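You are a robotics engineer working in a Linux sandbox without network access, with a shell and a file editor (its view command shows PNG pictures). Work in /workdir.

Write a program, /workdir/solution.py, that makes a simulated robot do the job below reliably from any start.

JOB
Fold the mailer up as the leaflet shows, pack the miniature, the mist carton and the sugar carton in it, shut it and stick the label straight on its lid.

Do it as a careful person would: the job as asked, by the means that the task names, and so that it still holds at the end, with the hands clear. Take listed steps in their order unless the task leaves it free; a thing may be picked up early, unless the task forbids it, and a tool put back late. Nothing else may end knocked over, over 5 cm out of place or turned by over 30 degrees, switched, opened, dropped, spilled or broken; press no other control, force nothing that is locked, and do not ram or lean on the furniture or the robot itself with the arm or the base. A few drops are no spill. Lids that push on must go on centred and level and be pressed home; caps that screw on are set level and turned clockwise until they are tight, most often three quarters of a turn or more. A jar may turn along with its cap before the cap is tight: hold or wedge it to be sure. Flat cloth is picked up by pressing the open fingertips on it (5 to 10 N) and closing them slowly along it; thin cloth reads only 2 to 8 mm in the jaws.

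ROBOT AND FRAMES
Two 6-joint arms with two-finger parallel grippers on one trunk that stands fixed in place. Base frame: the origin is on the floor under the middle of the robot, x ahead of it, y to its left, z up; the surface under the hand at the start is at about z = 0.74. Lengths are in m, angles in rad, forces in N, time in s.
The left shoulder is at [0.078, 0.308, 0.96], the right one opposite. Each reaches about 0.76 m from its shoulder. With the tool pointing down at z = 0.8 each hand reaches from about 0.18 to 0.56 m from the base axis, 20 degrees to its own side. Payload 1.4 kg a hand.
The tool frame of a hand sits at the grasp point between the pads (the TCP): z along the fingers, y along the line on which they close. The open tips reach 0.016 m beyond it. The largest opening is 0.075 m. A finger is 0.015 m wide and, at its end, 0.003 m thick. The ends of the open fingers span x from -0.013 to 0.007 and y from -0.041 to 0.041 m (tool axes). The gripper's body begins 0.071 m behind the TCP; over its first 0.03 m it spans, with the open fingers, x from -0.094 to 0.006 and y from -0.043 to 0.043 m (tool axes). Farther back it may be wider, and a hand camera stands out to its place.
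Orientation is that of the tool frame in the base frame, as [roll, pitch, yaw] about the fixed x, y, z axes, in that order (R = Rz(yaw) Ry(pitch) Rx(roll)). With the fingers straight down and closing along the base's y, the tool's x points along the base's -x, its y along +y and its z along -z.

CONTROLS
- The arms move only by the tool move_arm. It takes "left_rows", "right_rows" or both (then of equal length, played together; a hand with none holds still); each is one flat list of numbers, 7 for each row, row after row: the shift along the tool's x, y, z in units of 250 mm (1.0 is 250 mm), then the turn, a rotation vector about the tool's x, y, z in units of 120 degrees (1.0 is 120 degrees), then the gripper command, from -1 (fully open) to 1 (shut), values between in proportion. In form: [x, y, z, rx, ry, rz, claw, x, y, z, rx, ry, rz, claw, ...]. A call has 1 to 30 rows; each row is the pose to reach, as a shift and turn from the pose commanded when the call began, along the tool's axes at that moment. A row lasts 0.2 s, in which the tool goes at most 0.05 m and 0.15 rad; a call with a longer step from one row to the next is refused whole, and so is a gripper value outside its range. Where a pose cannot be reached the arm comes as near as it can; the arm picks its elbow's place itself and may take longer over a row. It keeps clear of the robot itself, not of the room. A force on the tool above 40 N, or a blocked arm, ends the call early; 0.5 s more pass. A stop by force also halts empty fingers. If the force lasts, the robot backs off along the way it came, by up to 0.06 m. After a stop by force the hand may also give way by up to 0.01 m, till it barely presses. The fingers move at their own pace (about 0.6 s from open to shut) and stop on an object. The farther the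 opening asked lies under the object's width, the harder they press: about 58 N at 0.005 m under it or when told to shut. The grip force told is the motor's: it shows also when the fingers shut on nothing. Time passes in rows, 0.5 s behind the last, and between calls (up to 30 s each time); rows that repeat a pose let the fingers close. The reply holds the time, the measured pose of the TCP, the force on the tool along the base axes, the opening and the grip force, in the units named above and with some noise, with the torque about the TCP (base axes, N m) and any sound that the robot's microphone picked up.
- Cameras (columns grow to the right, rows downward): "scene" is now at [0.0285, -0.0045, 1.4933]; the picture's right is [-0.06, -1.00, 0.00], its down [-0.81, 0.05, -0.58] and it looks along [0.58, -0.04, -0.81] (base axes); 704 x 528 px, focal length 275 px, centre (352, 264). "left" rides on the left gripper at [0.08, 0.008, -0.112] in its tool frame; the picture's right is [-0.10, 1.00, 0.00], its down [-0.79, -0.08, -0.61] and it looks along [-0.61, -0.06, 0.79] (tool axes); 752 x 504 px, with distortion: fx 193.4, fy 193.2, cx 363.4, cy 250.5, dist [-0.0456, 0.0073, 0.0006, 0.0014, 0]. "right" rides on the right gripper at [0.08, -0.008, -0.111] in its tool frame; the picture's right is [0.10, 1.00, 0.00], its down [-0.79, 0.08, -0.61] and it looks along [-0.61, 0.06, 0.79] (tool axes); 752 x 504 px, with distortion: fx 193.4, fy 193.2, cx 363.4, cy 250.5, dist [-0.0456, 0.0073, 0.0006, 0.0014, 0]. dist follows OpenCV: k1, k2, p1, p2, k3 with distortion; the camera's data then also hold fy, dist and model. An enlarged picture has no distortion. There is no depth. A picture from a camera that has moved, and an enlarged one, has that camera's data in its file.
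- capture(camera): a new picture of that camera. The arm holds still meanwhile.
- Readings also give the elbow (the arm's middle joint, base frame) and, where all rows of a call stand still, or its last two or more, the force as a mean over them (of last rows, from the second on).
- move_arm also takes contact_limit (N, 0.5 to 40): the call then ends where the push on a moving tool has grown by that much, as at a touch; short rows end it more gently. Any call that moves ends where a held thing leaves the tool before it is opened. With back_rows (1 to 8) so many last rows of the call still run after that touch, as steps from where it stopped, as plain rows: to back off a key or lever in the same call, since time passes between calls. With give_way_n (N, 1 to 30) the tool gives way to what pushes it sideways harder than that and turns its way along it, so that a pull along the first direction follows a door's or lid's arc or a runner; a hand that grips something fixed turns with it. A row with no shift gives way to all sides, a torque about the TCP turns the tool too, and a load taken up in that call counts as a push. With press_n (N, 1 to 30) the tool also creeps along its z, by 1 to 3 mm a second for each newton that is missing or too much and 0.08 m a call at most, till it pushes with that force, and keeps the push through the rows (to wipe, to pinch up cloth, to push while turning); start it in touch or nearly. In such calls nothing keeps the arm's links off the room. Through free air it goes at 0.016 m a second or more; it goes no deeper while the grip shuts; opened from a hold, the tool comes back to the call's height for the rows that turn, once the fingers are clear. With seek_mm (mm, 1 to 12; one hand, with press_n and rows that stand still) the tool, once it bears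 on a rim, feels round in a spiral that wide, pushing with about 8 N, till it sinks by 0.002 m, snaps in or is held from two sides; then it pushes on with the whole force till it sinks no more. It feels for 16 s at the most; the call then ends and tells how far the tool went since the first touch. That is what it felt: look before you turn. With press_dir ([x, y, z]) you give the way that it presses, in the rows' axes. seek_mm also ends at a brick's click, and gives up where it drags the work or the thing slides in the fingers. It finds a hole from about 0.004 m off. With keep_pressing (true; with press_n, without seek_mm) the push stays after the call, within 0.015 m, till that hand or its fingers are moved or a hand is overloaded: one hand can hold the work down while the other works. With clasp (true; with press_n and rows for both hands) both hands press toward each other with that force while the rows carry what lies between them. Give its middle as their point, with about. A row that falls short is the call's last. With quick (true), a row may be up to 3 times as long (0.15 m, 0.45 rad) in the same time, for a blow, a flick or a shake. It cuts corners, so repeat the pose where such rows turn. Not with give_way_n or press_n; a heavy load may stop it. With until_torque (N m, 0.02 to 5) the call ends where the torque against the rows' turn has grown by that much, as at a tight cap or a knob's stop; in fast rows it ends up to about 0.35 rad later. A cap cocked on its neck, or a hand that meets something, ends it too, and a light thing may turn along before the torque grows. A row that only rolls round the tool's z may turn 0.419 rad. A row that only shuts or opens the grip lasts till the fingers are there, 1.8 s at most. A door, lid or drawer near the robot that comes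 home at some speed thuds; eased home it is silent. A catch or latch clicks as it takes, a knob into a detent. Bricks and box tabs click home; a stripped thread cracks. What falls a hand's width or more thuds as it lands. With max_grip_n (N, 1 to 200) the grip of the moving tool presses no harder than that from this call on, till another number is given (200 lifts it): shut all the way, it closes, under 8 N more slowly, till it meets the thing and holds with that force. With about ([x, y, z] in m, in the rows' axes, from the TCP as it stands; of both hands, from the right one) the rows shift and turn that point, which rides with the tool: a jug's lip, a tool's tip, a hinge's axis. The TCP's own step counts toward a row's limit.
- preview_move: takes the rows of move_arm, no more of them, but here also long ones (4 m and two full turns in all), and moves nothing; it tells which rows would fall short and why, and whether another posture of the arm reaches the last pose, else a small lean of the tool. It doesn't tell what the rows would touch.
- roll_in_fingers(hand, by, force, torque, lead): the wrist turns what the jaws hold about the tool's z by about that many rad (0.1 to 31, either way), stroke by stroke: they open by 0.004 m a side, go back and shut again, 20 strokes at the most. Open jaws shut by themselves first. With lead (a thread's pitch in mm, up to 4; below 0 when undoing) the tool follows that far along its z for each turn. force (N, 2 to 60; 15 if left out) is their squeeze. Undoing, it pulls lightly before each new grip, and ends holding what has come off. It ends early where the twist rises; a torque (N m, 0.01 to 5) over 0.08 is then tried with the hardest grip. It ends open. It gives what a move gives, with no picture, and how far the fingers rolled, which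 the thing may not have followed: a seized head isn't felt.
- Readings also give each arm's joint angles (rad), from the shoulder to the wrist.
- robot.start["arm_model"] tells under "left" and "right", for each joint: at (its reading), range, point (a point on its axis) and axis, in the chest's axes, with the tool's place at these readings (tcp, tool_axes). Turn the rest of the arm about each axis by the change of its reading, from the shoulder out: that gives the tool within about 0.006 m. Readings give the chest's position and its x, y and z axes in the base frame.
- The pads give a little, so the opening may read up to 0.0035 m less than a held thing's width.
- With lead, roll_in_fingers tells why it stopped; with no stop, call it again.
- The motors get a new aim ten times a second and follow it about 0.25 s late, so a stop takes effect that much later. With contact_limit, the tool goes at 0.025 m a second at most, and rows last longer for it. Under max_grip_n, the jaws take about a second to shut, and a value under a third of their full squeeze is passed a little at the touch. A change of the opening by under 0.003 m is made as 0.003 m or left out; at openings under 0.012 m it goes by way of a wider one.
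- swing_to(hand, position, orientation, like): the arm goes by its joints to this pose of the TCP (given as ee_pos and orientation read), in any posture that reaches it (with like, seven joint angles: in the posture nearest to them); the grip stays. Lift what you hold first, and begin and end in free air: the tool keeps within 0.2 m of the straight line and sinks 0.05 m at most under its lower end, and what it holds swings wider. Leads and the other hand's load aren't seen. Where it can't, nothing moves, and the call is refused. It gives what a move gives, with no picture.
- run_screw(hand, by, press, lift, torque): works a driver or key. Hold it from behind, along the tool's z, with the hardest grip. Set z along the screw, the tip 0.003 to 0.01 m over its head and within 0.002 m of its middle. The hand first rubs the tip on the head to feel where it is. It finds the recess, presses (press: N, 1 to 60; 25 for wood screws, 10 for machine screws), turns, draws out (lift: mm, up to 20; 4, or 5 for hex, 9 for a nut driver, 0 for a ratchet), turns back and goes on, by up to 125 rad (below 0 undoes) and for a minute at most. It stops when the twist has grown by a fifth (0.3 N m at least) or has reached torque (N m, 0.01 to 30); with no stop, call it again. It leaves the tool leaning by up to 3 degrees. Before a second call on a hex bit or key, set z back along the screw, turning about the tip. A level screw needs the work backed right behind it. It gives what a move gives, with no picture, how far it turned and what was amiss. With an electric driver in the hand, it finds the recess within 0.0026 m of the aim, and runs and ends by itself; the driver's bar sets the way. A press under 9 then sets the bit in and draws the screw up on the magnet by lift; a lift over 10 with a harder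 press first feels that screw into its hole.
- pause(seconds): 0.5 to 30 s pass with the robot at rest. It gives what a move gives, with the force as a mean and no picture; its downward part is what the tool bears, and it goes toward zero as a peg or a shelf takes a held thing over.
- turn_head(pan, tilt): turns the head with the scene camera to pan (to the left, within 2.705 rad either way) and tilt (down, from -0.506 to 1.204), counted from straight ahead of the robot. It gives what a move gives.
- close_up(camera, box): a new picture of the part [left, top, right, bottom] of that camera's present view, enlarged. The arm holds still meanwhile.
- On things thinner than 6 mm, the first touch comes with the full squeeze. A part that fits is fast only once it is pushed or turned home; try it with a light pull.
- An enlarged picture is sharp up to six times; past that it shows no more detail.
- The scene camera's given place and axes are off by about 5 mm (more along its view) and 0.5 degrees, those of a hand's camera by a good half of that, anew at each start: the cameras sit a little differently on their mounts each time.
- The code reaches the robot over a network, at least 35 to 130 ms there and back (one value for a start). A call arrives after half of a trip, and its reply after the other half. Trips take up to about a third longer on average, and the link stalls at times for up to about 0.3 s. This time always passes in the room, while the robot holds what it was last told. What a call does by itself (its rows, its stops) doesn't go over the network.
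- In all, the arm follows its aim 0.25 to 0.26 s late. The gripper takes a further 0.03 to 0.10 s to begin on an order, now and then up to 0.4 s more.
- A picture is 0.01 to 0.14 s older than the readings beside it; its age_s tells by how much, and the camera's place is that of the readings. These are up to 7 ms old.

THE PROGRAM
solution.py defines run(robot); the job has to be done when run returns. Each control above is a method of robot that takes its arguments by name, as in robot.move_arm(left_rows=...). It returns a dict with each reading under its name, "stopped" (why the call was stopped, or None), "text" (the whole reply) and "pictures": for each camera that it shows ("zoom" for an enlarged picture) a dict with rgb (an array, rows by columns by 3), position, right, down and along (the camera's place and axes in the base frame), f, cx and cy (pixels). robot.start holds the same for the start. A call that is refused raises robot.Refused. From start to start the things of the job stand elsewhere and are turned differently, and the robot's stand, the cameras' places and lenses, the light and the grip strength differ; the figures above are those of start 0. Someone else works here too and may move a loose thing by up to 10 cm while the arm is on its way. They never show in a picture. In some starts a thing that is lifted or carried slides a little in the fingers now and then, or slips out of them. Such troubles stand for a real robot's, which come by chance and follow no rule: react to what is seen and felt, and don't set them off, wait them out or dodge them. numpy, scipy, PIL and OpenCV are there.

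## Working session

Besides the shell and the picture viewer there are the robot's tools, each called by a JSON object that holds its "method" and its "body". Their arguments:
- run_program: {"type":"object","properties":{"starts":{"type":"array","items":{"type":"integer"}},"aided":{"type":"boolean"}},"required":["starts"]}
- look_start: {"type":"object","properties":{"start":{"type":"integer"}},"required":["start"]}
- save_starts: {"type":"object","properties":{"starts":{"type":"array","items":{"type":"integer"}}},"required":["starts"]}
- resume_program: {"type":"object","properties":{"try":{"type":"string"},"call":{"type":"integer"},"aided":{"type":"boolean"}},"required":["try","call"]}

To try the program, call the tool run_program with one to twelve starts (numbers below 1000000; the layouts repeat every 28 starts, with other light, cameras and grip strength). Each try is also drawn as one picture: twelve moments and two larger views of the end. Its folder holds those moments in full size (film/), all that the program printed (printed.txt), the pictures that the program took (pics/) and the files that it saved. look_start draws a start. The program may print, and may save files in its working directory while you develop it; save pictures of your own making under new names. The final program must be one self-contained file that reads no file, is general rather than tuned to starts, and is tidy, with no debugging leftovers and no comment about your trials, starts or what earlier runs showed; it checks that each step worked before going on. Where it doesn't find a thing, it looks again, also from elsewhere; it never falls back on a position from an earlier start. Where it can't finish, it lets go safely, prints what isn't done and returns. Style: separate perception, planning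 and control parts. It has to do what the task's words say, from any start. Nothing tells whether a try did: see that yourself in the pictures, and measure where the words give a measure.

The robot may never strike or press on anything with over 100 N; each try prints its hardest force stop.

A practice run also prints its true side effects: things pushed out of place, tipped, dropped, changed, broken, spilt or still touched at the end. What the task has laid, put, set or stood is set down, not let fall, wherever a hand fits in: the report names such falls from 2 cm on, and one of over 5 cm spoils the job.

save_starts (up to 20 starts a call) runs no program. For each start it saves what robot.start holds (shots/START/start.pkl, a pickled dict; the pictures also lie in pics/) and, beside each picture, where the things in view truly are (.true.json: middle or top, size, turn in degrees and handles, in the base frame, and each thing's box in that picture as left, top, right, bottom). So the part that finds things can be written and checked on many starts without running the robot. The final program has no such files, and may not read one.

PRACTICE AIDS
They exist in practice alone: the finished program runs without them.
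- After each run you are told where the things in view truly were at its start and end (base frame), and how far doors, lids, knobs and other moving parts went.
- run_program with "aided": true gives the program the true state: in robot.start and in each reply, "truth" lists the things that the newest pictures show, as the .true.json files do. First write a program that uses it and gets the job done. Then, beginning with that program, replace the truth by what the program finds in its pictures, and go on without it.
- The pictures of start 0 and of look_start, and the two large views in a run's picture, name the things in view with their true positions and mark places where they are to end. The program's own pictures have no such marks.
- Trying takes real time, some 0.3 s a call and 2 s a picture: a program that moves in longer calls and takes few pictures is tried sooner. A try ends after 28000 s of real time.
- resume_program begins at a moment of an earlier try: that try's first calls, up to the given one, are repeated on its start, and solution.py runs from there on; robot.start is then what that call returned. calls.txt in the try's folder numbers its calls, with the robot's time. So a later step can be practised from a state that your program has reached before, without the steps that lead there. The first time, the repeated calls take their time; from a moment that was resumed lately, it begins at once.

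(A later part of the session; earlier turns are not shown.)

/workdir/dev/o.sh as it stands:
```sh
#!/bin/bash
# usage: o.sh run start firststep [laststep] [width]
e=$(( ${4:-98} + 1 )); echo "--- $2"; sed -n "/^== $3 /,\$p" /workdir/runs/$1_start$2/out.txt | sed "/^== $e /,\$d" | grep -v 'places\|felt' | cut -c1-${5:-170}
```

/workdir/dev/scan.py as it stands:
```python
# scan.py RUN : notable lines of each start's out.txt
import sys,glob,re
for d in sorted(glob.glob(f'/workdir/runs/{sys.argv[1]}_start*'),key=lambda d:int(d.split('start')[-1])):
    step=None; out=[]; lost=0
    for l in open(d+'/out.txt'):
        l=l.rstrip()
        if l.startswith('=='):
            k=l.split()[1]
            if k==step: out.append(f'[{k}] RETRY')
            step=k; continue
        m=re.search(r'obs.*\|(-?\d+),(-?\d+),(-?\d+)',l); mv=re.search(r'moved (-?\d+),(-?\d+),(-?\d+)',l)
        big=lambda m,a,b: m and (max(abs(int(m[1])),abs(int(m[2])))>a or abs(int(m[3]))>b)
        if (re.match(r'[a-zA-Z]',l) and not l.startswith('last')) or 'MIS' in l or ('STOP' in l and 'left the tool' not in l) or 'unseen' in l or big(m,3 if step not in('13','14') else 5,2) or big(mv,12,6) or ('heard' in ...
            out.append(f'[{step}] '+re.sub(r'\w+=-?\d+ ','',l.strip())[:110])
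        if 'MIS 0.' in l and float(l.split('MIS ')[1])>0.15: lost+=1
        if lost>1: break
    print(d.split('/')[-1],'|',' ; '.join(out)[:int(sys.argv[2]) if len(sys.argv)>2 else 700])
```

{"method": "run_program", "body": {"starts": [15,9,62,39,85,58,59,8,10,72,74,131], "aided": true}}

```text
start 15: the program ran to its end; ended at 1739 s after 1610 calls; force stops 0; side effects: none; picture: runs/080_start15/film.png
truly, at the start (base frame, m): mailer middle [0.467, -0.038, 0.741], turned -80.0 degrees; miniature middle [0.458, 0.294, 0.75], turned -175.0 degrees; mailer inside top [0.471, -0.037, 0.743], turned -80.0 degrees; mist carton middle [0.582, 0.298, 0.748], turned 65.0 degrees; sugar carton middle [0.638, 0.41, 0.748], turned -8.0 degrees; label middle [0.384, -0.379, 0.815], turned -93.0 degrees; label feeder middle [0.434, -0.382, 0.777], turned -93.0 degrees; mailer right inner wall middle [0.502, -0.235, 0.741], turned to -0.0 degrees (shut 90.0, open 0.0); mailer right wall top middle [0.495, -0.199, 0.741], turned to -0.0 degrees (shut 90.0, open 0.0); mailer right front ear middle [0.409, -0.16, 0.741], turned to -0.0 degrees (shut 90.0, open 0.0); mailer right outer wall middle [0.489, -0.163, 0.741], turned to -0.0 degrees (shut 90.0, open 0.0)
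truly, at the end (base frame, m): mailer middle [0.427, 0.007, 0.741], turned -88.0 degrees; miniature middle [0.426, 0.001, 0.753], turned 93.0 degrees; mist carton middle [0.425, 0.006, 0.771], turned 93.0 degrees; sugar carton middle [0.424, 0.007, 0.788], turned -87.0 degrees; label middle [0.384, -0.379, 0.815], turned -93.0 degrees; label feeder middle [0.434, -0.382, 0.777], turned -93.0 degrees
truly, parts that move: mailer right inner wall turns from 90 (shut) to 0 (open) degrees: -0 at the start, -0 to 110.2 on the way, 98.5 at the end; mailer right wall top turns from 90 (shut) to 0 (open) degrees: -0 at the start, -0.1 to 99.3 on the way, 80.8 at the end; mailer right front ear turns from 90 (shut) to 0 (open) degrees: -0 at the start, -25.7 to 153 on the way, 89.4 at the end; mailer right outer wall turns from 90 (shut) to 0 (open) degrees: -0 at the start, -0 to 90.3 on the way, 89.7 at the end; mailer left front ear turns from 90 (shut) to 0 (open) degrees: -0 at the start, -25.9 to 153.5 on the way, 89.4 at the end; mailer left outer wall turns from 90 (shut) to 0 (open) degrees: -0 at the start, -5.8 to 90.2 on the way, 89.6 at the end; mailer left wall top turns from 90 (shut) to 0 (open) degrees: -0 at the start, -0.1 to 98.5 on the way, 84.1 at the end; mailer front wall turns from 90 (shut) to 0 (open) degrees: 0 at the start, 0 to 145.7 on the way, 89.9 at the end
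END: the right wing is not done
last state 1610 t 1739.1

start 9: the program ran to its end; ended at 1081 s after 1010 calls; force stops 0; side effects: none; picture: runs/080_start9/film.png
truly, at the start (base frame, m): mailer middle [0.407, -0.098, 0.741], turned -96.0 degrees; miniature middle [0.366, 0.369, 0.75], turned 95.0 degrees; mailer inside top [0.411, -0.098, 0.743], turned -96.0 degrees; mist carton middle [0.528, 0.111, 0.748], turned 109.0 degrees; sugar carton middle [0.615, 0.227, 0.748], turned 146.0 degrees; label middle [0.493, -0.399, 0.815], turned -69.0 degrees; mailer front wall middle [0.327, -0.089, 0.741], turned to -0.0 degrees (shut 90.0, open 0.0); mailer right front ear middle [0.317, -0.199, 0.741], turned to -0.0 degrees (shut 90.0, open 0.0); mailer right outer wall middle [0.394, -0.224, 0.741], turned to -0.0 degrees (shut 90.0, open 0.0); mailer left front ear middle [0.34, 0.02, 0.741], turned to -0.0 degrees (shut 90.0, open 0.0); mailer right wall top middle [0.39, -0.26, 0.741], turned to -0.0 degrees (shut 90.0, open 0.0); mailer back wall middle [0.486, -0.106, 0.741], turned to -0.0 degrees (shut 90.0, open 0.0); mailer right inner wall middle [0.386, -0.296, 0.741], turned to -0.0 degrees (shut 90.0, open 0.0); mailer right back ear middle [0.473, -0.215, 0.741], turned to 0.0 degrees (shut 90.0, open 0.0); mailer left outer wall middle [0.42, 0.029, 0.741], turned to -0.0 degrees (shut 90.0, open 0.0); mailer left wall top middle [0.424, 0.065, 0.741], turned to -0.0 degrees (shut 90.0, open 0.0)
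truly, at the end (base frame, m): mailer middle [0.406, 0.011, 0.741], turned -74.0 degrees; sugar carton middle [0.406, 0.014, 0.788], turned 108.0 degrees; label middle [0.405, 0.011, 0.808], turned -76.0 degrees; label feeder middle [0.54, -0.381, 0.777], turned -69.0 degrees
truly, parts that move: mailer front wall turns from 90 (shut) to 0 (open) degrees: -0 at the start, -0 to 147.2 on the way, 89.2 at the end; mailer right front ear turns from 90 (shut) to 0 (open) degrees: -0 at the start, -28.1 to 155.1 on the way, 89.4 at the end; mailer right outer wall turns from 90 (shut) to 0 (open) degrees: -0 at the start, -0 to 90.3 on the way, 89.6 at the end; mailer left front ear turns from 90 (shut) to 0 (open) degrees: -0 at the start, -28.3 to 154.8 on the way, 89.4 at the end; mailer right wall top turns from 90 (shut) to 0 (open) degrees: -0 at the start, -0.1 to 99.2 on the way, 81.9 at the end; mailer back wall turns from 90 (shut) to 0 (open) degrees: -0 at the start, -0.2 to 91.2 on the way, 91.1 at the end; mailer right inner wall turns from 90 (shut) to 0 (open) degrees: -0 at the start, -0 to 110.3 on the way, 97.4 at the end; mailer right back ear turns from 90 (shut) to 0 (open) degrees: 0 at the start, 0 to 168.9 on the way, 89.4 at the end
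last state 1010 t 1080.5

start 62: the program ran to its end; ended at 1153 s after 1073 calls; force stops 0; side effects: none; picture: runs/080_start62/film.png
truly, at the start (base frame, m): mailer middle [0.391, 0.004, 0.741], turned -79.0 degrees; miniature middle [0.311, 0.311, 0.75], turned 66.0 degrees; mailer inside top [0.394, 0.005, 0.743], turned -79.0 degrees; mist carton middle [0.449, 0.299, 0.748], turned 33.0 degrees; sugar carton middle [0.46, 0.407, 0.748], turned -5.0 degrees; label middle [0.321, -0.308, 0.815], turned -105.0 degrees; mailer left inner wall middle [0.352, 0.2, 0.741], turned to -0.0 degrees (shut 90.0, open 0.0); mailer left wall top middle [0.359, 0.165, 0.741], turned to -0.0 degrees (shut 90.0, open 0.0); mailer left outer wall middle [0.366, 0.129, 0.741], turned to -0.0 degrees (shut 90.0, open 0.0); mailer left front ear middle [0.293, 0.097, 0.741], turned to -0.0 degrees (shut 90.0, open 0.0); mailer left back ear middle [0.446, 0.127, 0.741], turned to 0.0 degrees (shut 90.0, open 0.0); mailer front wall middle [0.312, -0.011, 0.741], turned to 0.0 degrees (shut 90.0, open 0.0); mailer right front ear middle [0.335, -0.119, 0.741], turned to -0.0 degrees (shut 90.0, open 0.0); mailer left lid wing middle [0.525, 0.139, 0.741], turned to 0.0 degrees (shut 90.0, open 0.0); mailer right outer wall middle [0.415, -0.121, 0.741], turned to -0.0 degrees (shut 90.0, open 0.0); mailer right wall top middle [0.422, -0.157, 0.741], turned to -0.0 degrees (shut 90.0, open 0.0)
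truly, at the end (base frame, m): mailer middle [0.422, 0.003, 0.741], turned -72.0 degrees; sugar carton middle [0.419, 0.005, 0.788], turned -74.0 degrees; label middle [0.415, -0.002, 0.808], turned -72.0 degrees; label feeder middle [0.369, -0.321, 0.777], turned -105.0 degrees
truly, parts that move: mailer left inner wall turns from 90 (shut) to 0 (open) degrees: -0 at the start, -0 to 110.2 on the way, 85.3 at the end; mailer left wall top turns from 90 (shut) to 0 (open) degrees: -0 at the start, -0.1 to 98.4 on the way, 94.1 at the end; mailer left outer wall turns from 90 (shut) to 0 (open) degrees: -0 at the start, -6.2 to 90.4 on the way, 89.6 at the end; mailer left front ear turns from 90 (shut) to 0 (open) degrees: -0 at the start, -26.3 to 155.5 on the way, 89.4 at the end; mailer left back ear turns from 90 (shut) to 0 (open) degrees: 0 at the start, 0 to 160.2 on the way, 89.4 at the end; mailer front wall turns from 90 (shut) to 0 (open) degrees: 0 at the start, 0 to 145.9 on the way, 89.2 at the end; mailer right front ear turns from 90 (shut) to 0 (open) degrees: -0 at the start, -26.1 to 155.4 on the way, 89.4 at the end; mailer left lid wing turns from 90 (shut) to 0 (open) degrees: 0 at the start, 0 to 172 on the way, 100.7 at the end
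last state 1073 t 1152.5

start 39: the program ran to its end; ended at 1274 s after 1126 calls; force stops 0; side effects: none; picture: runs/080_start39/film.png
truly, at the start (base frame, m): mailer middle [0.357, -0.059, 0.741], turned 57.0 degrees; miniature middle [0.247, 0.242, 0.75], turned 112.0 degrees; mailer inside top [0.354, -0.057, 0.743], turned 57.0 degrees; mist carton middle [0.348, 0.162, 0.748], turned -57.0 degrees; sugar carton middle [0.371, 0.279, 0.748], turned -129.0 degrees; label middle [0.27, -0.424, 0.815], turned -57.0 degrees; mailer left outer wall middle [0.288, -0.166, 0.741], turned to -0.0 degrees (shut 90.0, open 0.0); mailer left back ear middle [0.231, -0.109, 0.741], turned to 0.0 degrees (shut 90.0, open 0.0); mailer left wall top middle [0.268, -0.197, 0.741], turned to -0.0 degrees (shut 90.0, open 0.0); mailer left front ear middle [0.363, -0.194, 0.741], turned to -0.0 degrees (shut 90.0, open 0.0); mailer left inner wall middle [0.248, -0.227, 0.741], turned to -0.0 degrees (shut 90.0, open 0.0); mailer back wall middle [0.29, -0.015, 0.741], turned to -0.0 degrees (shut 90.0, open 0.0); mailer front wall middle [0.424, -0.103, 0.741], turned to -0.0 degrees (shut 90.0, open 0.0); mailer right lid wing middle [0.283, 0.116, 0.741], turned to 0.0 degrees (shut 90.0, open 0.0); mailer left lid wing middle [0.167, -0.063, 0.741], turned to 0.0 degrees (shut 90.0, open 0.0); mailer lid middle [0.224, 0.027, 0.741], turned to -0.0 degrees (shut 90.0, open 0.0)
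truly, at the end (base frame, m): mailer middle [0.429, -0.026, 0.741], turned -84.0 degrees; sugar carton middle [0.427, -0.026, 0.788], turned 97.0 degrees; label middle [0.432, -0.031, 0.808], turned -84.0 degrees; label feeder middle [0.312, -0.397, 0.777], turned -57.0 degrees
truly, parts that move: mailer left outer wall turns from 90 (shut) to 0 (open) degrees: -0 at the start, -5.6 to 90.4 on the way, 89.6 at the end; mailer left back ear turns from 90 (shut) to 0 (open) degrees: 0 at the start, 0 to 170.4 on the way, 89.4 at the end; mailer left wall top turns from 90 (shut) to 0 (open) degrees: -0 at the start, -0.1 to 97.9 on the way, 94.7 at the end; mailer left front ear turns from 90 (shut) to 0 (open) degrees: -0 at the start, -27.9 to 152.4 on the way, 89.4 at the end; mailer left inner wall turns from 90 (shut) to 0 (open) degrees: -0 at the start, -0 to 110.4 on the way, 84.6 at the end; mailer back wall turns from 90 (shut) to 0 (open) degrees: -0 at the start, -0 to 91.2 on the way, 91.1 at the end; mailer front wall turns from 90 (shut) to 0 (open) degrees: -0 at the start, -0 to 146.9 on the way, 89.2 at the end; mailer right lid wing turns from 90 (shut) to 0 (open) degrees: 0 at the start, -0.8 to 172 on the way, 100.8 at the end
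last state 1126 t 1273.6

start 85: the program ran to its end; ended at 1159 s after 1017 calls; force stops 0; side effects: none; picture: runs/080_start85/film.png
truly, at the start (base frame, m): mailer middle [0.46, 0.029, 0.741], turned -130.0 degrees; miniature middle [0.349, 0.379, 0.75], turned 31.0 degrees; mailer inside top [0.463, 0.027, 0.743], turned -130.0 degrees; mist carton middle [0.401, 0.246, 0.748], turned -131.0 degrees; sugar carton middle [0.541, 0.383, 0.748], turned 162.0 degrees; label middle [0.324, -0.42, 0.815], turned -65.0 degrees; mailer left front ear middle [0.469, 0.164, 0.741], turned to -0.0 degrees (shut 90.0, open 0.0); mailer front wall middle [0.398, 0.08, 0.741], turned to -0.0 degrees (shut 90.0, open 0.0); mailer right front ear middle [0.329, -0.006, 0.741], turned to -0.0 degrees (shut 90.0, open 0.0); mailer right inner wall middle [0.332, -0.125, 0.741], turned to -0.0 degrees (shut 90.0, open 0.0); mailer right wall top middle [0.355, -0.097, 0.741], turned to -0.0 degrees (shut 90.0, open 0.0); mailer right outer wall middle [0.379, -0.069, 0.741], turned to -0.0 degrees (shut 90.0, open 0.0); mailer left outer wall middle [0.541, 0.127, 0.741], turned to -0.0 degrees (shut 90.0, open 0.0); mailer right back ear middle [0.45, -0.106, 0.741], turned to 0.0 degrees (shut 90.0, open 0.0); mailer left wall top middle [0.564, 0.155, 0.741], turned to -0.0 degrees (shut 90.0, open 0.0); mailer left inner wall middle [0.587, 0.183, 0.741], turned to -0.0 degrees (shut 90.0, open 0.0)
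truly, at the end (base frame, m): mailer middle [0.416, 0.022, 0.741], turned -73.0 degrees; mailer inside top [0.42, 0.023, 0.743], turned -73.0 degrees; sugar carton middle [0.415, 0.024, 0.788], turned 106.0 degrees; label middle [0.413, 0.023, 0.808], turned -72.0 degrees; label feeder middle [0.369, -0.399, 0.777], turned -65.0 degrees
truly, parts that move: mailer left front ear turns from 90 (shut) to 0 (open) degrees: -0 at the start, -34.4 to 154.7 on the way, 89.4 at the end; mailer front wall turns from 90 (shut) to 0 (open) degrees: -0 at the start, -0 to 148.5 on the way, 89.2 at the end; mailer right front ear turns from 90 (shut) to 0 (open) degrees: -0 at the start, -34.4 to 156.4 on the way, 89.4 at the end; mailer right inner wall turns from 90 (shut) to 0 (open) degrees: -0 at the start, -0 to 110.2 on the way, 98.4 at the end; mailer right wall top turns from 90 (shut) to 0 (open) degrees: -0 at the start, -0.1 to 99.2 on the way, 80.9 at the end; mailer right outer wall turns from 90 (shut) to 0 (open) degrees: -0 at the start, -0 to 90.3 on the way, 89.7 at the end; mailer left outer wall turns from 90 (shut) to 0 (open) degrees: -0 at the start, -5.4 to 90.4 on the way, 89.6 at the end; mailer right back ear turns from 90 (shut) to 0 (open) degrees: 0 at the start, 0 to 162 on the way, 89.4 at the end
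last state 1017 t 1158.5

start 58: the program ran to its end; ended at 1077 s after 1006 calls; force stops 0; side effects: none; picture: runs/080_start58/film.png
truly, at the start (base frame, m): mailer middle [0.399, -0.023, 0.741], turned -119.0 degrees; miniature middle [0.423, 0.415, 0.75], turned -161.0 degrees; mailer inside top [0.402, -0.025, 0.743], turned -119.0 degrees; mist carton middle [0.423, 0.266, 0.748], turned -130.0 degrees; sugar carton middle [0.566, 0.301, 0.748], turned -48.0 degrees; label middle [0.473, -0.344, 0.815], turned -83.0 degrees; label feeder middle [0.523, -0.339, 0.777], turned -83.0 degrees; mailer right inner wall middle [0.3, -0.197, 0.741], turned to -0.0 degrees (shut 90.0, open 0.0); mailer right wall top middle [0.318, -0.166, 0.741], turned to -0.0 degrees (shut 90.0, open 0.0); mailer right outer wall middle [0.336, -0.134, 0.741], turned to -0.0 degrees (shut 90.0, open 0.0); mailer right back ear middle [0.413, -0.158, 0.741], turned to 0.0 degrees (shut 90.0, open 0.0); mailer right lid wing middle [0.483, -0.193, 0.741], turned to 0.0 degrees (shut 90.0, open 0.0); mailer right front ear middle [0.276, -0.081, 0.741], turned to -0.0 degrees (shut 90.0, open 0.0)
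truly, at the end (base frame, m): mailer middle [0.424, -0.033, 0.741], turned -84.0 degrees; mailer inside top [0.428, -0.033, 0.743], turned -84.0 degrees; sugar carton middle [0.419, -0.026, 0.788], turned -85.0 degrees; label middle [0.423, -0.034, 0.808], turned -85.0 degrees; label feeder middle [0.523, -0.339, 0.777], turned -83.0 degrees
truly, parts that move: mailer right inner wall turns from 90 (shut) to 0 (open) degrees: -0 at the start, -0 to 110.3 on the way, 96.7 at the end; mailer right wall top turns from 90 (shut) to 0 (open) degrees: -0 at the start, -0.1 to 99.2 on the way, 82.7 at the end; mailer right outer wall turns from 90 (shut) to 0 (open) degrees: -0 at the start, -0 to 90.3 on the way, 89.6 at the end; mailer right back ear turns from 90 (shut) to 0 (open) degrees: 0 at the start, 0 to 163.4 on the way, 89.4 at the end; mailer right lid wing turns from 90 (shut) to 0 (open) degrees: 0 at the start, 0 to 172 on the way, 100.2 at the end; mailer right front ear turns from 90 (shut) to 0 (open) degrees: -0 at the start, -24.3 to 156.4 on the way, 89.4 at the end; mailer left front ear turns from 90 (shut) to 0 (open) degrees: -0 at the start, -24.6 to 152.7 on the way, 89.4 at the end; mailer left outer wall turns from 90 (shut) to 0 (open) degrees: -0 at the start, -3.1 to 90.4 on the way, 89.6 at the end
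last state 1006 t 1077.4

start 59: the program ran to its end; ended at 886 s after 798 calls; force stops 0; side effects: none; picture: runs/080_start59/film.png
truly, at the start (base frame, m): mailer middle [0.383, -0.1, 0.741], turned -86.0 degrees; miniature middle [0.369, 0.195, 0.75], turned 48.0 degrees; mailer inside top [0.387, -0.1, 0.743], turned -86.0 degrees; mist carton middle [0.461, 0.336, 0.748], turned 161.0 degrees; sugar carton middle [0.491, 0.13, 0.748], turned -75.0 degrees; label middle [0.389, -0.462, 0.815], turned -103.0 degrees; mailer right front ear middle [0.313, -0.216, 0.741], turned to -0.0 degrees (shut 90.0, open 0.0); mailer right outer wall middle [0.393, -0.227, 0.741], turned to -0.0 degrees (shut 90.0, open 0.0); mailer right wall top middle [0.395, -0.263, 0.741], turned to -0.0 degrees (shut 90.0, open 0.0); mailer front wall middle [0.303, -0.106, 0.741], turned to 0.0 degrees (shut 90.0, open 0.0); mailer right inner wall middle [0.398, -0.299, 0.741], turned to -0.0 degrees (shut 90.0, open 0.0); mailer right back ear middle [0.47, -0.204, 0.741], turned to 0.0 degrees (shut 90.0, open 0.0); mailer back wall middle [0.463, -0.094, 0.741], turned to -0.0 degrees (shut 90.0, open 0.0); mailer left inner wall middle [0.368, 0.099, 0.741], turned to -0.0 degrees (shut 90.0, open 0.0); mailer left wall top middle [0.37, 0.063, 0.741], turned to -0.0 degrees (shut 90.0, open 0.0); mailer left front ear middle [0.296, 0.004, 0.741], turned to -0.0 degrees (shut 90.0, open 0.0)
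truly, at the end (base frame, m): mailer middle [0.408, -0.095, 0.762], turned -86.0 degrees; miniature middle [0.287, 0.271, 0.75], turned 61.0 degrees; mist carton middle [0.461, 0.336, 0.748], turned 161.0 degrees; sugar carton middle [0.514, 0.181, 0.748], turned -120.0 degrees; label middle [0.389, -0.462, 0.815], turned -103.0 degrees; label feeder middle [0.438, -0.474, 0.777], turned -103.0 degrees; mailer right inner wall middle [0.421, -0.294, 0.763], turned to 0.0 degrees (shut 90.0, open 0.0); mailer right wall top middle [0.419, -0.258, 0.763], turned to -0.0 degrees (shut 90.0, open 0.0); mailer right front ear middle [0.401, -0.184, 0.807], turned to 92.7 degrees (shut 90.0, open 0.0); mailer right outer wall middle [0.417, -0.222, 0.762], turned to 0.6 degrees (shut 90.0, open 0.0)
truly, parts that move: mailer right front ear turns from 90 (shut) to 0 (open) degrees: -0 at the start, -36.3 to 157.6 on the way, 92.7 at the end; mailer right outer wall turns from 90 (shut) to 0 (open) degrees: -0 at the start, -0 to 3.6 on the way, 0.6 at the end; mailer right wall top turns from 90 (shut) to 0 (open) degrees: -0 at the start, -0.1 to 0.2 on the way, -0 at the end; mailer front wall turns from 90 (shut) to 0 (open) degrees: 0 at the start, 0 to 149 on the way, 81.3 at the end; mailer right inner wall turns from 90 (shut) to 0 (open) degrees: -0 at the start, -0 to 0.1 on the way, 0 at the end; mailer right back ear turns from 90 (shut) to 0 (open) degrees: 0 at the start, 0 to 162.5 on the way, 84.5 at the end; mailer back wall turns from 90 (shut) to 0 (open) degrees: -0 at the start, -0.1 to 93.3 on the way, 44.8 at the end; mailer left inner wall turns from 90 (shut) to 0 (open) degrees: -0 at the start, -0 to 121 on the way, 77.9 at the end
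END: the back and left walls has left the mailer out of shape
last state 798 t 879.7

start 8: the program ran to its end; ended at 1188 s after 1085 calls; force stops 0; side effects: none; picture: runs/080_start8/film.png
truly, at the start (base frame, m): mailer middle [0.329, -0.158, 0.741], turned -113.0 degrees; miniature middle [0.333, 0.326, 0.75], turned -147.0 degrees; mailer inside top [0.333, -0.16, 0.743], turned -113.0 degrees; mist carton middle [0.526, -0.019, 0.748], turned 43.0 degrees; sugar carton middle [0.511, 0.215, 0.748], turned -66.0 degrees; label middle [0.478, -0.415, 0.815], turned -77.0 degrees; mailer front wall middle [0.256, -0.127, 0.741], turned to 0.0 degrees (shut 90.0, open 0.0); mailer back wall middle [0.403, -0.189, 0.741], turned to -0.0 degrees (shut 90.0, open 0.0); mailer left front ear middle [0.3, -0.026, 0.741], turned to -0.0 degrees (shut 90.0, open 0.0); mailer right front ear middle [0.214, -0.229, 0.741], turned to -0.0 degrees (shut 90.0, open 0.0); mailer left outer wall middle [0.379, -0.041, 0.741], turned to -0.0 degrees (shut 90.0, open 0.0); mailer right outer wall middle [0.28, -0.275, 0.741], turned to -0.0 degrees (shut 90.0, open 0.0); mailer left back ear middle [0.445, -0.087, 0.741], turned to 0.0 degrees (shut 90.0, open 0.0); mailer right back ear middle [0.358, -0.29, 0.741], turned to 0.0 degrees (shut 90.0, open 0.0); mailer left wall top middle [0.394, -0.007, 0.741], turned to -0.0 degrees (shut 90.0, open 0.0); mailer right wall top middle [0.265, -0.309, 0.741], turned to -0.0 degrees (shut 90.0, open 0.0)
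truly, at the end (base frame, m): mailer middle [0.4, 0.004, 0.741], turned -82.0 degrees; sugar carton middle [0.396, 0.009, 0.788], turned -84.0 degrees; label middle [0.398, 0.002, 0.808], turned -83.0 degrees; label feeder middle [0.527, -0.404, 0.777], turned -77.0 degrees
truly, parts that move: mailer front wall turns from 90 (shut) to 0 (open) degrees: 0 at the start, 0 to 145.9 on the way, 89.2 at the end; mailer back wall turns from 90 (shut) to 0 (open) degrees: -0 at the start, -0 to 91.2 on the way, 91.1 at the end; mailer left front ear turns from 90 (shut) to 0 (open) degrees: -0 at the start, -26.3 to 152.7 on the way, 89.4 at the end; mailer right front ear turns from 90 (shut) to 0 (open) degrees: -0 at the start, -26 to 154.2 on the way, 89.4 at the end; mailer left outer wall turns from 90 (shut) to 0 (open) degrees: -0 at the start, -6 to 90.3 on the way, 89.6 at the end; mailer right outer wall turns from 90 (shut) to 0 (open) degrees: -0 at the start, -0 to 90.3 on the way, 89.6 at the end; mailer left back ear turns from 90 (shut) to 0 (open) degrees: 0 at the start, 0 to 157.7 on the way, 89.4 at the end; mailer right back ear turns from 90 (shut) to 0 (open) degrees: 0 at the start, 0 to 161.9 on the way, 89.4 at the end
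last state 1085 t 1188.3

start 10: the program ran to its end; ended at 1155 s after 1069 calls; force stops 0; side effects: none; picture: runs/080_start10/film.png
truly, at the start (base frame, m): mailer middle [0.439, -0.134, 0.741], turned -78.0 degrees; miniature middle [0.385, 0.201, 0.75], turned 15.0 degrees; mailer inside top [0.443, -0.133, 0.743], turned -78.0 degrees; mist carton middle [0.488, 0.098, 0.748], turned -52.0 degrees; sugar carton middle [0.575, 0.228, 0.748], turned 60.0 degrees; label middle [0.611, -0.446, 0.815], turned -118.0 degrees; mailer right front ear middle [0.385, -0.258, 0.741], turned to -0.0 degrees (shut 90.0, open 0.0); mailer front wall middle [0.361, -0.151, 0.741], turned to 0.0 degrees (shut 90.0, open 0.0); mailer left inner wall middle [0.398, 0.061, 0.741], turned to -0.0 degrees (shut 90.0, open 0.0); mailer left wall top middle [0.406, 0.026, 0.741], turned to -0.0 degrees (shut 90.0, open 0.0); mailer right outer wall middle [0.465, -0.258, 0.741], turned to -0.0 degrees (shut 90.0, open 0.0); mailer left front ear middle [0.34, -0.042, 0.741], turned to -0.0 degrees (shut 90.0, open 0.0); mailer left outer wall middle [0.413, -0.01, 0.741], turned to -0.0 degrees (shut 90.0, open 0.0); mailer right wall top middle [0.473, -0.294, 0.741], turned to -0.0 degrees (shut 90.0, open 0.0); mailer right inner wall middle [0.48, -0.33, 0.741], turned to -0.0 degrees (shut 90.0, open 0.0); mailer right back ear middle [0.539, -0.226, 0.741], turned to 0.0 degrees (shut 90.0, open 0.0)
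truly, at the end (base frame, m): mailer middle [0.429, -0.008, 0.741], turned -84.0 degrees; sugar carton middle [0.427, -0.007, 0.788], turned 96.0 degrees; label middle [0.43, -0.01, 0.808], turned -84.0 degrees
truly, parts that move: mailer right front ear turns from 90 (shut) to 0 (open) degrees: -0 at the start, -27.9 to 151.2 on the way, 89.4 at the end; mailer front wall turns from 90 (shut) to 0 (open) degrees: 0 at the start, 0 to 146.9 on the way, 89.2 at the end; mailer left inner wall turns from 90 (shut) to 0 (open) degrees: -0 at the start, -0 to 110.2 on the way, 84.6 at the end; mailer left wall top turns from 90 (shut) to 0 (open) degrees: -0 at the start, -0.1 to 98.4 on the way, 94.7 at the end; mailer right outer wall turns from 90 (shut) to 0 (open) degrees: -0 at the start, -0 to 90.3 on the way, 89.6 at the end; mailer left front ear turns from 90 (shut) to 0 (open) degrees: -0 at the start, -27.9 to 153.5 on the way, 89.4 at the end; mailer left outer wall turns from 90 (shut) to 0 (open) degrees: -0 at the start, -6.4 to 90.4 on the way, 89.6 at the end; mailer right wall top turns from 90 (shut) to 0 (open) degrees: -0 at the start, -0.1 to 99.3 on the way, 81.8 at the end
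last state 1069 t 1154.6

start 72: the program ran to its end; ended at 1257 s after 1109 calls; force stops 0; side effects: none; picture: runs/080_start72/film.png
truly, at the start (base frame, m): mailer middle [0.246, -0.065, 0.741], turned -89.0 degrees; miniature middle [0.422, 0.177, 0.75], turned -100.0 degrees; mailer inside top [0.25, -0.065, 0.743], turned -89.0 degrees; mist carton middle [0.47, 0.319, 0.748], turned -76.0 degrees; sugar carton middle [0.509, 0.121, 0.748], turned -7.0 degrees; label middle [0.31, -0.408, 0.815], turned -61.0 degrees; mailer left inner wall middle [0.241, 0.135, 0.741], turned to -0.0 degrees (shut 90.0, open 0.0); mailer left back ear middle [0.322, 0.047, 0.741], turned to 0.0 degrees (shut 90.0, open 0.0); mailer left lid wing middle [0.401, 0.045, 0.741], turned to 0.0 degrees (shut 90.0, open 0.0); mailer left wall top middle [0.242, 0.099, 0.741], turned to -0.0 degrees (shut 90.0, open 0.0); mailer left outer wall middle [0.243, 0.062, 0.741], turned to -0.0 degrees (shut 90.0, open 0.0); mailer right back ear middle [0.327, -0.173, 0.741], turned to 0.0 degrees (shut 90.0, open 0.0); mailer back wall middle [0.326, -0.063, 0.741], turned to -0.0 degrees (shut 90.0, open 0.0); mailer right outer wall middle [0.249, -0.192, 0.741], turned to -0.0 degrees (shut 90.0, open 0.0); mailer right lid wing middle [0.406, -0.167, 0.741], turned to 0.0 degrees (shut 90.0, open 0.0); mailer right wall top middle [0.25, -0.228, 0.741], turned to -0.0 degrees (shut 90.0, open 0.0)
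truly, at the end (base frame, m): mailer middle [0.417, -0.031, 0.741], turned -83.0 degrees; mist carton middle [0.415, -0.031, 0.771], turned 97.0 degrees; sugar carton middle [0.414, -0.033, 0.788], turned -83.0 degrees; label middle [0.414, -0.034, 0.808], turned -81.0 degrees; label feeder middle [0.354, -0.384, 0.777], turned -61.0 degrees
truly, parts that move: mailer left inner wall turns from 90 (shut) to 0 (open) degrees: -0 at the start, -0 to 110.1 on the way, 85.1 at the end; mailer left back ear turns from 90 (shut) to 0 (open) degrees: 0 at the start, 0 to 162.6 on the way, 89.4 at the end; mailer left lid wing turns from 90 (shut) to 0 (open) degrees: 0 at the start, -1.5 to 172 on the way, 100.4 at the end; mailer left wall top turns from 90 (shut) to 0 (open) degrees: -0 at the start, -0.2 to 98.8 on the way, 94.3 at the end; mailer left outer wall turns from 90 (shut) to 0 (open) degrees: -0 at the start, -4.6 to 90.4 on the way, 89.6 at the end; mailer right back ear turns from 90 (shut) to 0 (open) degrees: 0 at the start, 0 to 159.6 on the way, 89.4 at the end; mailer back wall turns from 90 (shut) to 0 (open) degrees: -0 at the start, -0 to 91.2 on the way, 91.1 at the end; mailer right outer wall turns from 90 (shut) to 0 (open) degrees: -0 at the start, -0 to 90.3 on the way, 89.6 at the end
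last state 1109 t 1256.5

start 74: the program ran to its end; ended at 1193 s after 1138 calls; force stops 0; side effects: none; picture: runs/080_start74/film.png
truly, at the start (base frame, m): mailer middle [0.381, -0.032, 0.741], turned -90.0 degrees; miniature middle [0.473, 0.344, 0.75], turned -97.0 degrees; mailer inside top [0.385, -0.032, 0.743], turned -90.0 degrees; mist carton middle [0.583, 0.349, 0.748], turned -86.0 degrees; sugar carton middle [0.518, 0.23, 0.748], turned 171.0 degrees; label middle [0.421, -0.379, 0.815], turned -108.0 degrees; mailer right front ear middle [0.302, -0.142, 0.741], turned to -0.0 degrees (shut 90.0, open 0.0); mailer front wall middle [0.302, -0.032, 0.741], turned to 0.0 degrees (shut 90.0, open 0.0); mailer left inner wall middle [0.383, 0.168, 0.741], turned to -0.0 degrees (shut 90.0, open 0.0); mailer right outer wall middle [0.381, -0.159, 0.741], turned to -0.0 degrees (shut 90.0, open 0.0); mailer left wall top middle [0.382, 0.132, 0.741], turned to -0.0 degrees (shut 90.0, open 0.0); mailer right wall top middle [0.38, -0.196, 0.741], turned to -0.0 degrees (shut 90.0, open 0.0); mailer left outer wall middle [0.382, 0.095, 0.741], turned to -0.0 degrees (shut 90.0, open 0.0); mailer left front ear middle [0.304, 0.078, 0.741], turned to -0.0 degrees (shut 90.0, open 0.0); mailer right inner wall middle [0.38, -0.232, 0.741], turned to -0.0 degrees (shut 90.0, open 0.0); mailer right back ear middle [0.459, -0.143, 0.741], turned to 0.0 degrees (shut 90.0, open 0.0)
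truly, at the end (base frame, m): mailer middle [0.426, -0.03, 0.741], turned -81.0 degrees; sugar carton middle [0.426, -0.021, 0.788], turned 98.0 degrees; label middle [0.423, -0.032, 0.808], turned -81.0 degrees; label feeder middle [0.468, -0.394, 0.777], turned -108.0 degrees
truly, parts that move: mailer right front ear turns from 90 (shut) to 0 (open) degrees: -0 at the start, -24.7 to 152.2 on the way, 89.4 at the end; mailer front wall turns from 90 (shut) to 0 (open) degrees: 0 at the start, 0 to 145.4 on the way, 89.2 at the end; mailer left inner wall turns from 90 (shut) to 0 (open) degrees: -0 at the start, -0 to 110.4 on the way, 84.6 at the end; mailer right outer wall turns from 90 (shut) to 0 (open) degrees: -0 at the start, -0 to 90.3 on the way, 89.6 at the end; mailer left wall top turns from 90 (shut) to 0 (open) degrees: -0 at the start, -0.1 to 97.9 on the way, 94.8 at the end; mailer right wall top turns from 90 (shut) to 0 (open) degrees: -0 at the start, -0.1 to 99.2 on the way, 82.3 at the end; mailer left outer wall turns from 90 (shut) to 0 (open) degrees: -0 at the start, -3.9 to 90.4 on the way, 89.6 at the end; mailer left front ear turns from 90 (shut) to 0 (open) degrees: -0 at the start, -24.9 to 153.8 on the way, 89.4 at the end
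last state 1138 t 1192.9

start 131: the program ran to its end; ended at 1194 s after 1102 calls; force stops 0; side effects: none; picture: runs/080_start131/film.png
truly, at the start (base frame, m): mailer middle [0.452, -0.044, 0.741], turned -133.0 degrees; miniature middle [0.367, 0.164, 0.75], turned 99.0 degrees; mailer inside top [0.455, -0.047, 0.743], turned -133.0 degrees; mist carton middle [0.422, 0.283, 0.748], turned -138.0 degrees; sugar carton middle [0.488, 0.193, 0.748], turned -178.0 degrees; label middle [0.437, -0.493, 0.815], turned -76.0 degrees; mailer right wall top middle [0.34, -0.165, 0.741], turned to -0.0 degrees (shut 90.0, open 0.0); mailer right outer wall middle [0.365, -0.138, 0.741], turned to -0.0 degrees (shut 90.0, open 0.0); mailer right front ear middle [0.319, -0.072, 0.741], turned to -0.0 degrees (shut 90.0, open 0.0); mailer right inner wall middle [0.316, -0.191, 0.741], turned to -0.0 degrees (shut 90.0, open 0.0); mailer right back ear middle [0.434, -0.179, 0.741], turned to 0.0 degrees (shut 90.0, open 0.0); mailer front wall middle [0.393, 0.01, 0.741], turned to -0.0 degrees (shut 90.0, open 0.0); mailer back wall middle [0.51, -0.099, 0.741], turned to -0.0 degrees (shut 90.0, open 0.0); mailer right lid wing middle [0.495, -0.229, 0.741], turned to 0.0 degrees (shut 90.0, open 0.0); mailer left front ear middle [0.469, 0.09, 0.741], turned to -0.0 degrees (shut 90.0, open 0.0); mailer lid middle [0.568, -0.152, 0.741], turned to -0.0 degrees (shut 90.0, open 0.0)
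truly, at the end (base frame, m): mailer middle [0.429, -0.018, 0.741], turned -83.0 degrees; mist carton middle [0.428, -0.019, 0.771], turned 96.0 degrees; sugar carton middle [0.428, -0.02, 0.788], turned -84.0 degrees; label middle [0.418, -0.022, 0.808], turned -84.0 degrees; label feeder middle [0.485, -0.481, 0.777], turned -76.0 degrees
truly, parts that move: mailer right wall top turns from 90 (shut) to 0 (open) degrees: -0 at the start, -0.1 to 99.1 on the way, 82.6 at the end; mailer right outer wall turns from 90 (shut) to 0 (open) degrees: -0 at the start, -0.1 to 90.3 on the way, 89.6 at the end; mailer right front ear turns from 90 (shut) to 0 (open) degrees: -0 at the start, -22.3 to 155.3 on the way, 89.4 at the end; mailer right inner wall turns from 90 (shut) to 0 (open) degrees: -0 at the start, -0 to 110.3 on the way, 96.7 at the end; mailer right back ear turns from 90 (shut) to 0 (open) degrees: 0 at the start, 0 to 165.3 on the way, 89.4 at the end; mailer front wall turns from 90 (shut) to 0 (open) degrees: -0 at the start, -0 to 144.5 on the way, 89.2 at the end; mailer back wall turns from 90 (shut) to 0 (open) degrees: -0 at the start, -0.1 to 91.2 on the way, 91.1 at the end; mailer right lid wing turns from 90 (shut) to 0 (open) degrees: 0 at the start, 0 to 172 on the way, 102.2 at the end
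last state 1102 t 1194.3
```

```bash
cd /workdir
python3 dev/scan.py 080 700; dev/o.sh 080 59 5 5 190 | head -50
```

```text
080_start8 | [0] 131 obs moved 15,2,-2
080_start9 | 
080_start10 | 
080_start15 | [5] the back and left walls: a side wall does not click home ; [5] 575 obs feL~100 oL~15 tL~0 iL~0 beR~97 moved -20,10,-8 MIS 0.09 ; [6] 607 obs tL~1 moved 21,8,-2 ; [7] 690 obs moved -13,20,4 ; [7] 713 obs moved -13,19,4 ; [8] 776 obs moved -12,18,4 ; [9] 837 obs moved -12,17,4 ; [11] 931 obs moved -10,18,3 ; [11] 954 obs moved -10,19,3 ; [11] 977 obs moved -10,18,2 ; [11] 1000 obs moved -10,18,3 ; [11] 1023 obs moved -10,18,3 ; [11] 1046 obs moved -10,18,2 ; [11] 1069 obs moved -10,18,2 ; [11] 1092 obs moved -10,18,3 ; [11] 1115 obs moved -10,19,3 ; [11] 1138 obs moved -10,18,3 ; [11] the right wing: the mailer cannot be brought to its place ; [11] RETRY ; [11] 1165 obs moved -10,18,2 ; [1
080_start39 | [0] 126 obs moved 17,-1,18 ; [0] 158 obs moved 42,10,25
080_start58 | [5] 498 obs |0,-4,-1 ; [5] 519 obs |-0,-4,-1 moved 1,0,3 ; [12] 831 obs |4,0,1 ; [12] 854 obs |4,-1,-0 ; [13] 951 obs |5,1,-1 moved -3,5,4 MIS 0.07 ; [14] 1006 obs |5,1,-1 MIS 0.08
080_start59 | [5] 548 obs  B~58 Lid~-40 oL~15 moved 1,-21,2 ; [5] the back and left walls: a side wall does not click home ; [5] 613 obs |1,-2,-3 t21 oL~15 moved 4,8,1 MIS 0.07 ; [5] 621 obs |-1,-5,-1 t23 Lid~-56 oL~-4 moved -38,12,-11 MIS 0.10 ; [5] RETRY ; [5] 624 obs |2,-5,1 t19 F~127 Lid~-56 feL~90 MIS 0.06 ; [5] 627 obs |3,-5,1 t19 feL~90 ; [5] 644 obs |0,-6,-0 t23 MIS 0.09 ; [5] 651 obs |0,-9,3 t23 F~125 feL~90 moved 12,3,0 MIS 0.14 ; [5] 658 obs |-1,-5,1 t23 F~129 feL~90 MIS 0.15 ; [5] 663 obs |3,-6,3 t4 B~50 feL~90 moved -19,-2,-2 ; [5] the back and left walls: a side wall does not click home ; [5] 787 obs |26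,-20,24 feL~74 oL~15 tL~0 iL~0 beR~72 moved -23,37,-29 MIS 0.33 ; [5] 798 obs |17,-23,5 t
080_start62 | [13] 1018 obs moved -8,10,8 ; [14] 1035 obs wL~90 wR~90 MIS 0.07 ; [14] 1073 obs MIS 0.06
080_start72 | 
080_start74 | [13] shutting the lid: the flap does not go in ; [13] 1006 obs |1,-3,-1 MIS 0.20 ; [13] RETRY
080_start85 | [5] 469 obs moved -19,7,-6 ; [13] 966 obs moved -5,7,7
080_start131 | [13] 1047 obs moved -5,8,7
--- 59
== 5 the back and left walls state485 t=530
 502 turned R(e -1,2,2 L 0,-4,4 w2) F=93 B=58 beR=90 |0,-0,0 t3
 506 rest 29.4 R(e 0,-1,-1 L 0,-0,0 w14) F=90 B=27 
 511 turned R(e -0,1,1 L 1,-4,3 w2) B=83 |0,-0,0 t2
 515 rest 45.84 R(e 0,-2,-1 L -0,-0,1 w14) B=42 
 520 turned R(e -0,0,1 L 0,-3,5 w2) B=85 |0,-0,0 t2
 532 lid back L(e -2,-5,2 L -2,3,-4 w0) Lid=-44 Fl=-3 
 536 obs Lid=-23 
 541 raised R(e 1,-0,-2 L 0,-4,6 w2) B=45 beR=84 |-2,-33,-2 t9
 548 obs B=41 beR=91  B~58 Lid~-40 oL~15 moved 1,-21,2
 551 90 L(e -5,1,3 L -1,-0,-2 w58) 
 554 150 L(e 18,-4,-7 L 0,-0,0 w39) 
 557 out 15 L(e 110,-15,14 L 1,1,-1 w32) R(e 5,8,8 L 7,1,-22 w2) feL=64 
 560 down L(e 129,-29,-8 L 3,-1,-7 w32) R(e 5,8,8 L 7,1,-22 w2) 
 565 out 16 L(e 115,-14,16 L 1,1,-0 w32) R(e 6,8,8 L 7,0,-22 w2) feL=82 |0,3,-1
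 568 down L(e 141,-34,-8 L 4,-1,-6 w32) R(e 6,8,8 L 7,0,-21 w2) |0,3,-1
 573 out 16 L(e 115,-15,15 L 0,0,1 w32) R(e 6,9,8 L 7,-1,-20 w2) |1,4,-1
 576 down L(e 141,-32,-8 L 3,-1,-6 w32) R(e 7,9,8 L 7,-1,-20 w2) |1,4,-2
 581 out 17 L(e 119,-13,19 L 1,1,0 w32) R(e 8,9,7 L 7,-1,-20 w2) B=39 |2,4,-2
 584 down L(e 149,-36,-8 L 4,-1,-6 w32) R(e 8,9,7 L 7,-1,-20 w2) |2,4,-2
 589 out 17 L(e 119,-12,20 L 1,0,1 w32) R(e 9,10,7 L 7,-2,-19 w2) |2,4,-2
 592 down L(e 152,-38,-9 L 3,-1,-5 w32) R(e 9,10,7 L 7,-2,-19 w2) |2,5,-2
 597 out 18 L(e 127,-13,24 L 0,0,0 w32) R(e 10,10,8 L 8,-3,-18 w2) |1,8,-4
 600 down L(e 161,-41,-8 L 3,-1,-5 w32) R(e 11,10,8 L 8,-3,-18 w2) |1,8,-4
the back and left walls: a side wall does not click home
 613 obs F=82 |1,-2,-3 t21 oL~15 moved 4,8,1 MIS 0.07
 614 park |1,-2,-3 t21
 617 park feL=74 |-40,8,-12 t23
 621 obs |-1,-5,-1 t23 Lid~-56 oL~-4 moved -38,12,-11 MIS 0.10
== 5 the back and left walls state621 t=682
 624 obs |2,-5,1 t19 F~127 Lid~-56 feL~90 MIS 0.06
 627 obs |3,-5,1 t19 feL~90
#637 slid 6/6 to [ 0.403 -0.12 ] -80
 638 park |-4,-3,-1 t23
 641 park |-4,-4,-1 t23
 644 obs |0,-6,-0 t23 MIS 0.09
 647 SEARCH
 649 SEARCH
 651 obs |0,-9,3 t23 F~125 feL~90 moved 12,3,0 MIS 0.14
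 654 SEARCH
 656 SEARCH
 658 obs |-1,-5,1 t23 F~129 feL~90 MIS 0.15
 663 obs F=92 |3,-6,3 t4 B~50 feL~90 moved -19,-2,-2
 672 turned R(e 0,2,4 L 1,-3,3 w2) B=76 beR=94 oR=3 |2,-5,3 t3
 676 rest 29.4 R(e -0,-2,-1 L -0,-0,0 w14) B=37 |2,-5,3 t3
 681 turned R(e -1,-0,-0 L 1,-5,6 w2) B=93 |1,-6,3 t2
 685 rest 45.84 R(e -0,-2,-1 L 0,-0,1 w14) B=47 |1,-6,3 t2
 690 turned R(e -1,0,1 L 1,-4,6 w2) B=91 |1,-6,3 t2
 697 obs F=89 beR=89 
```

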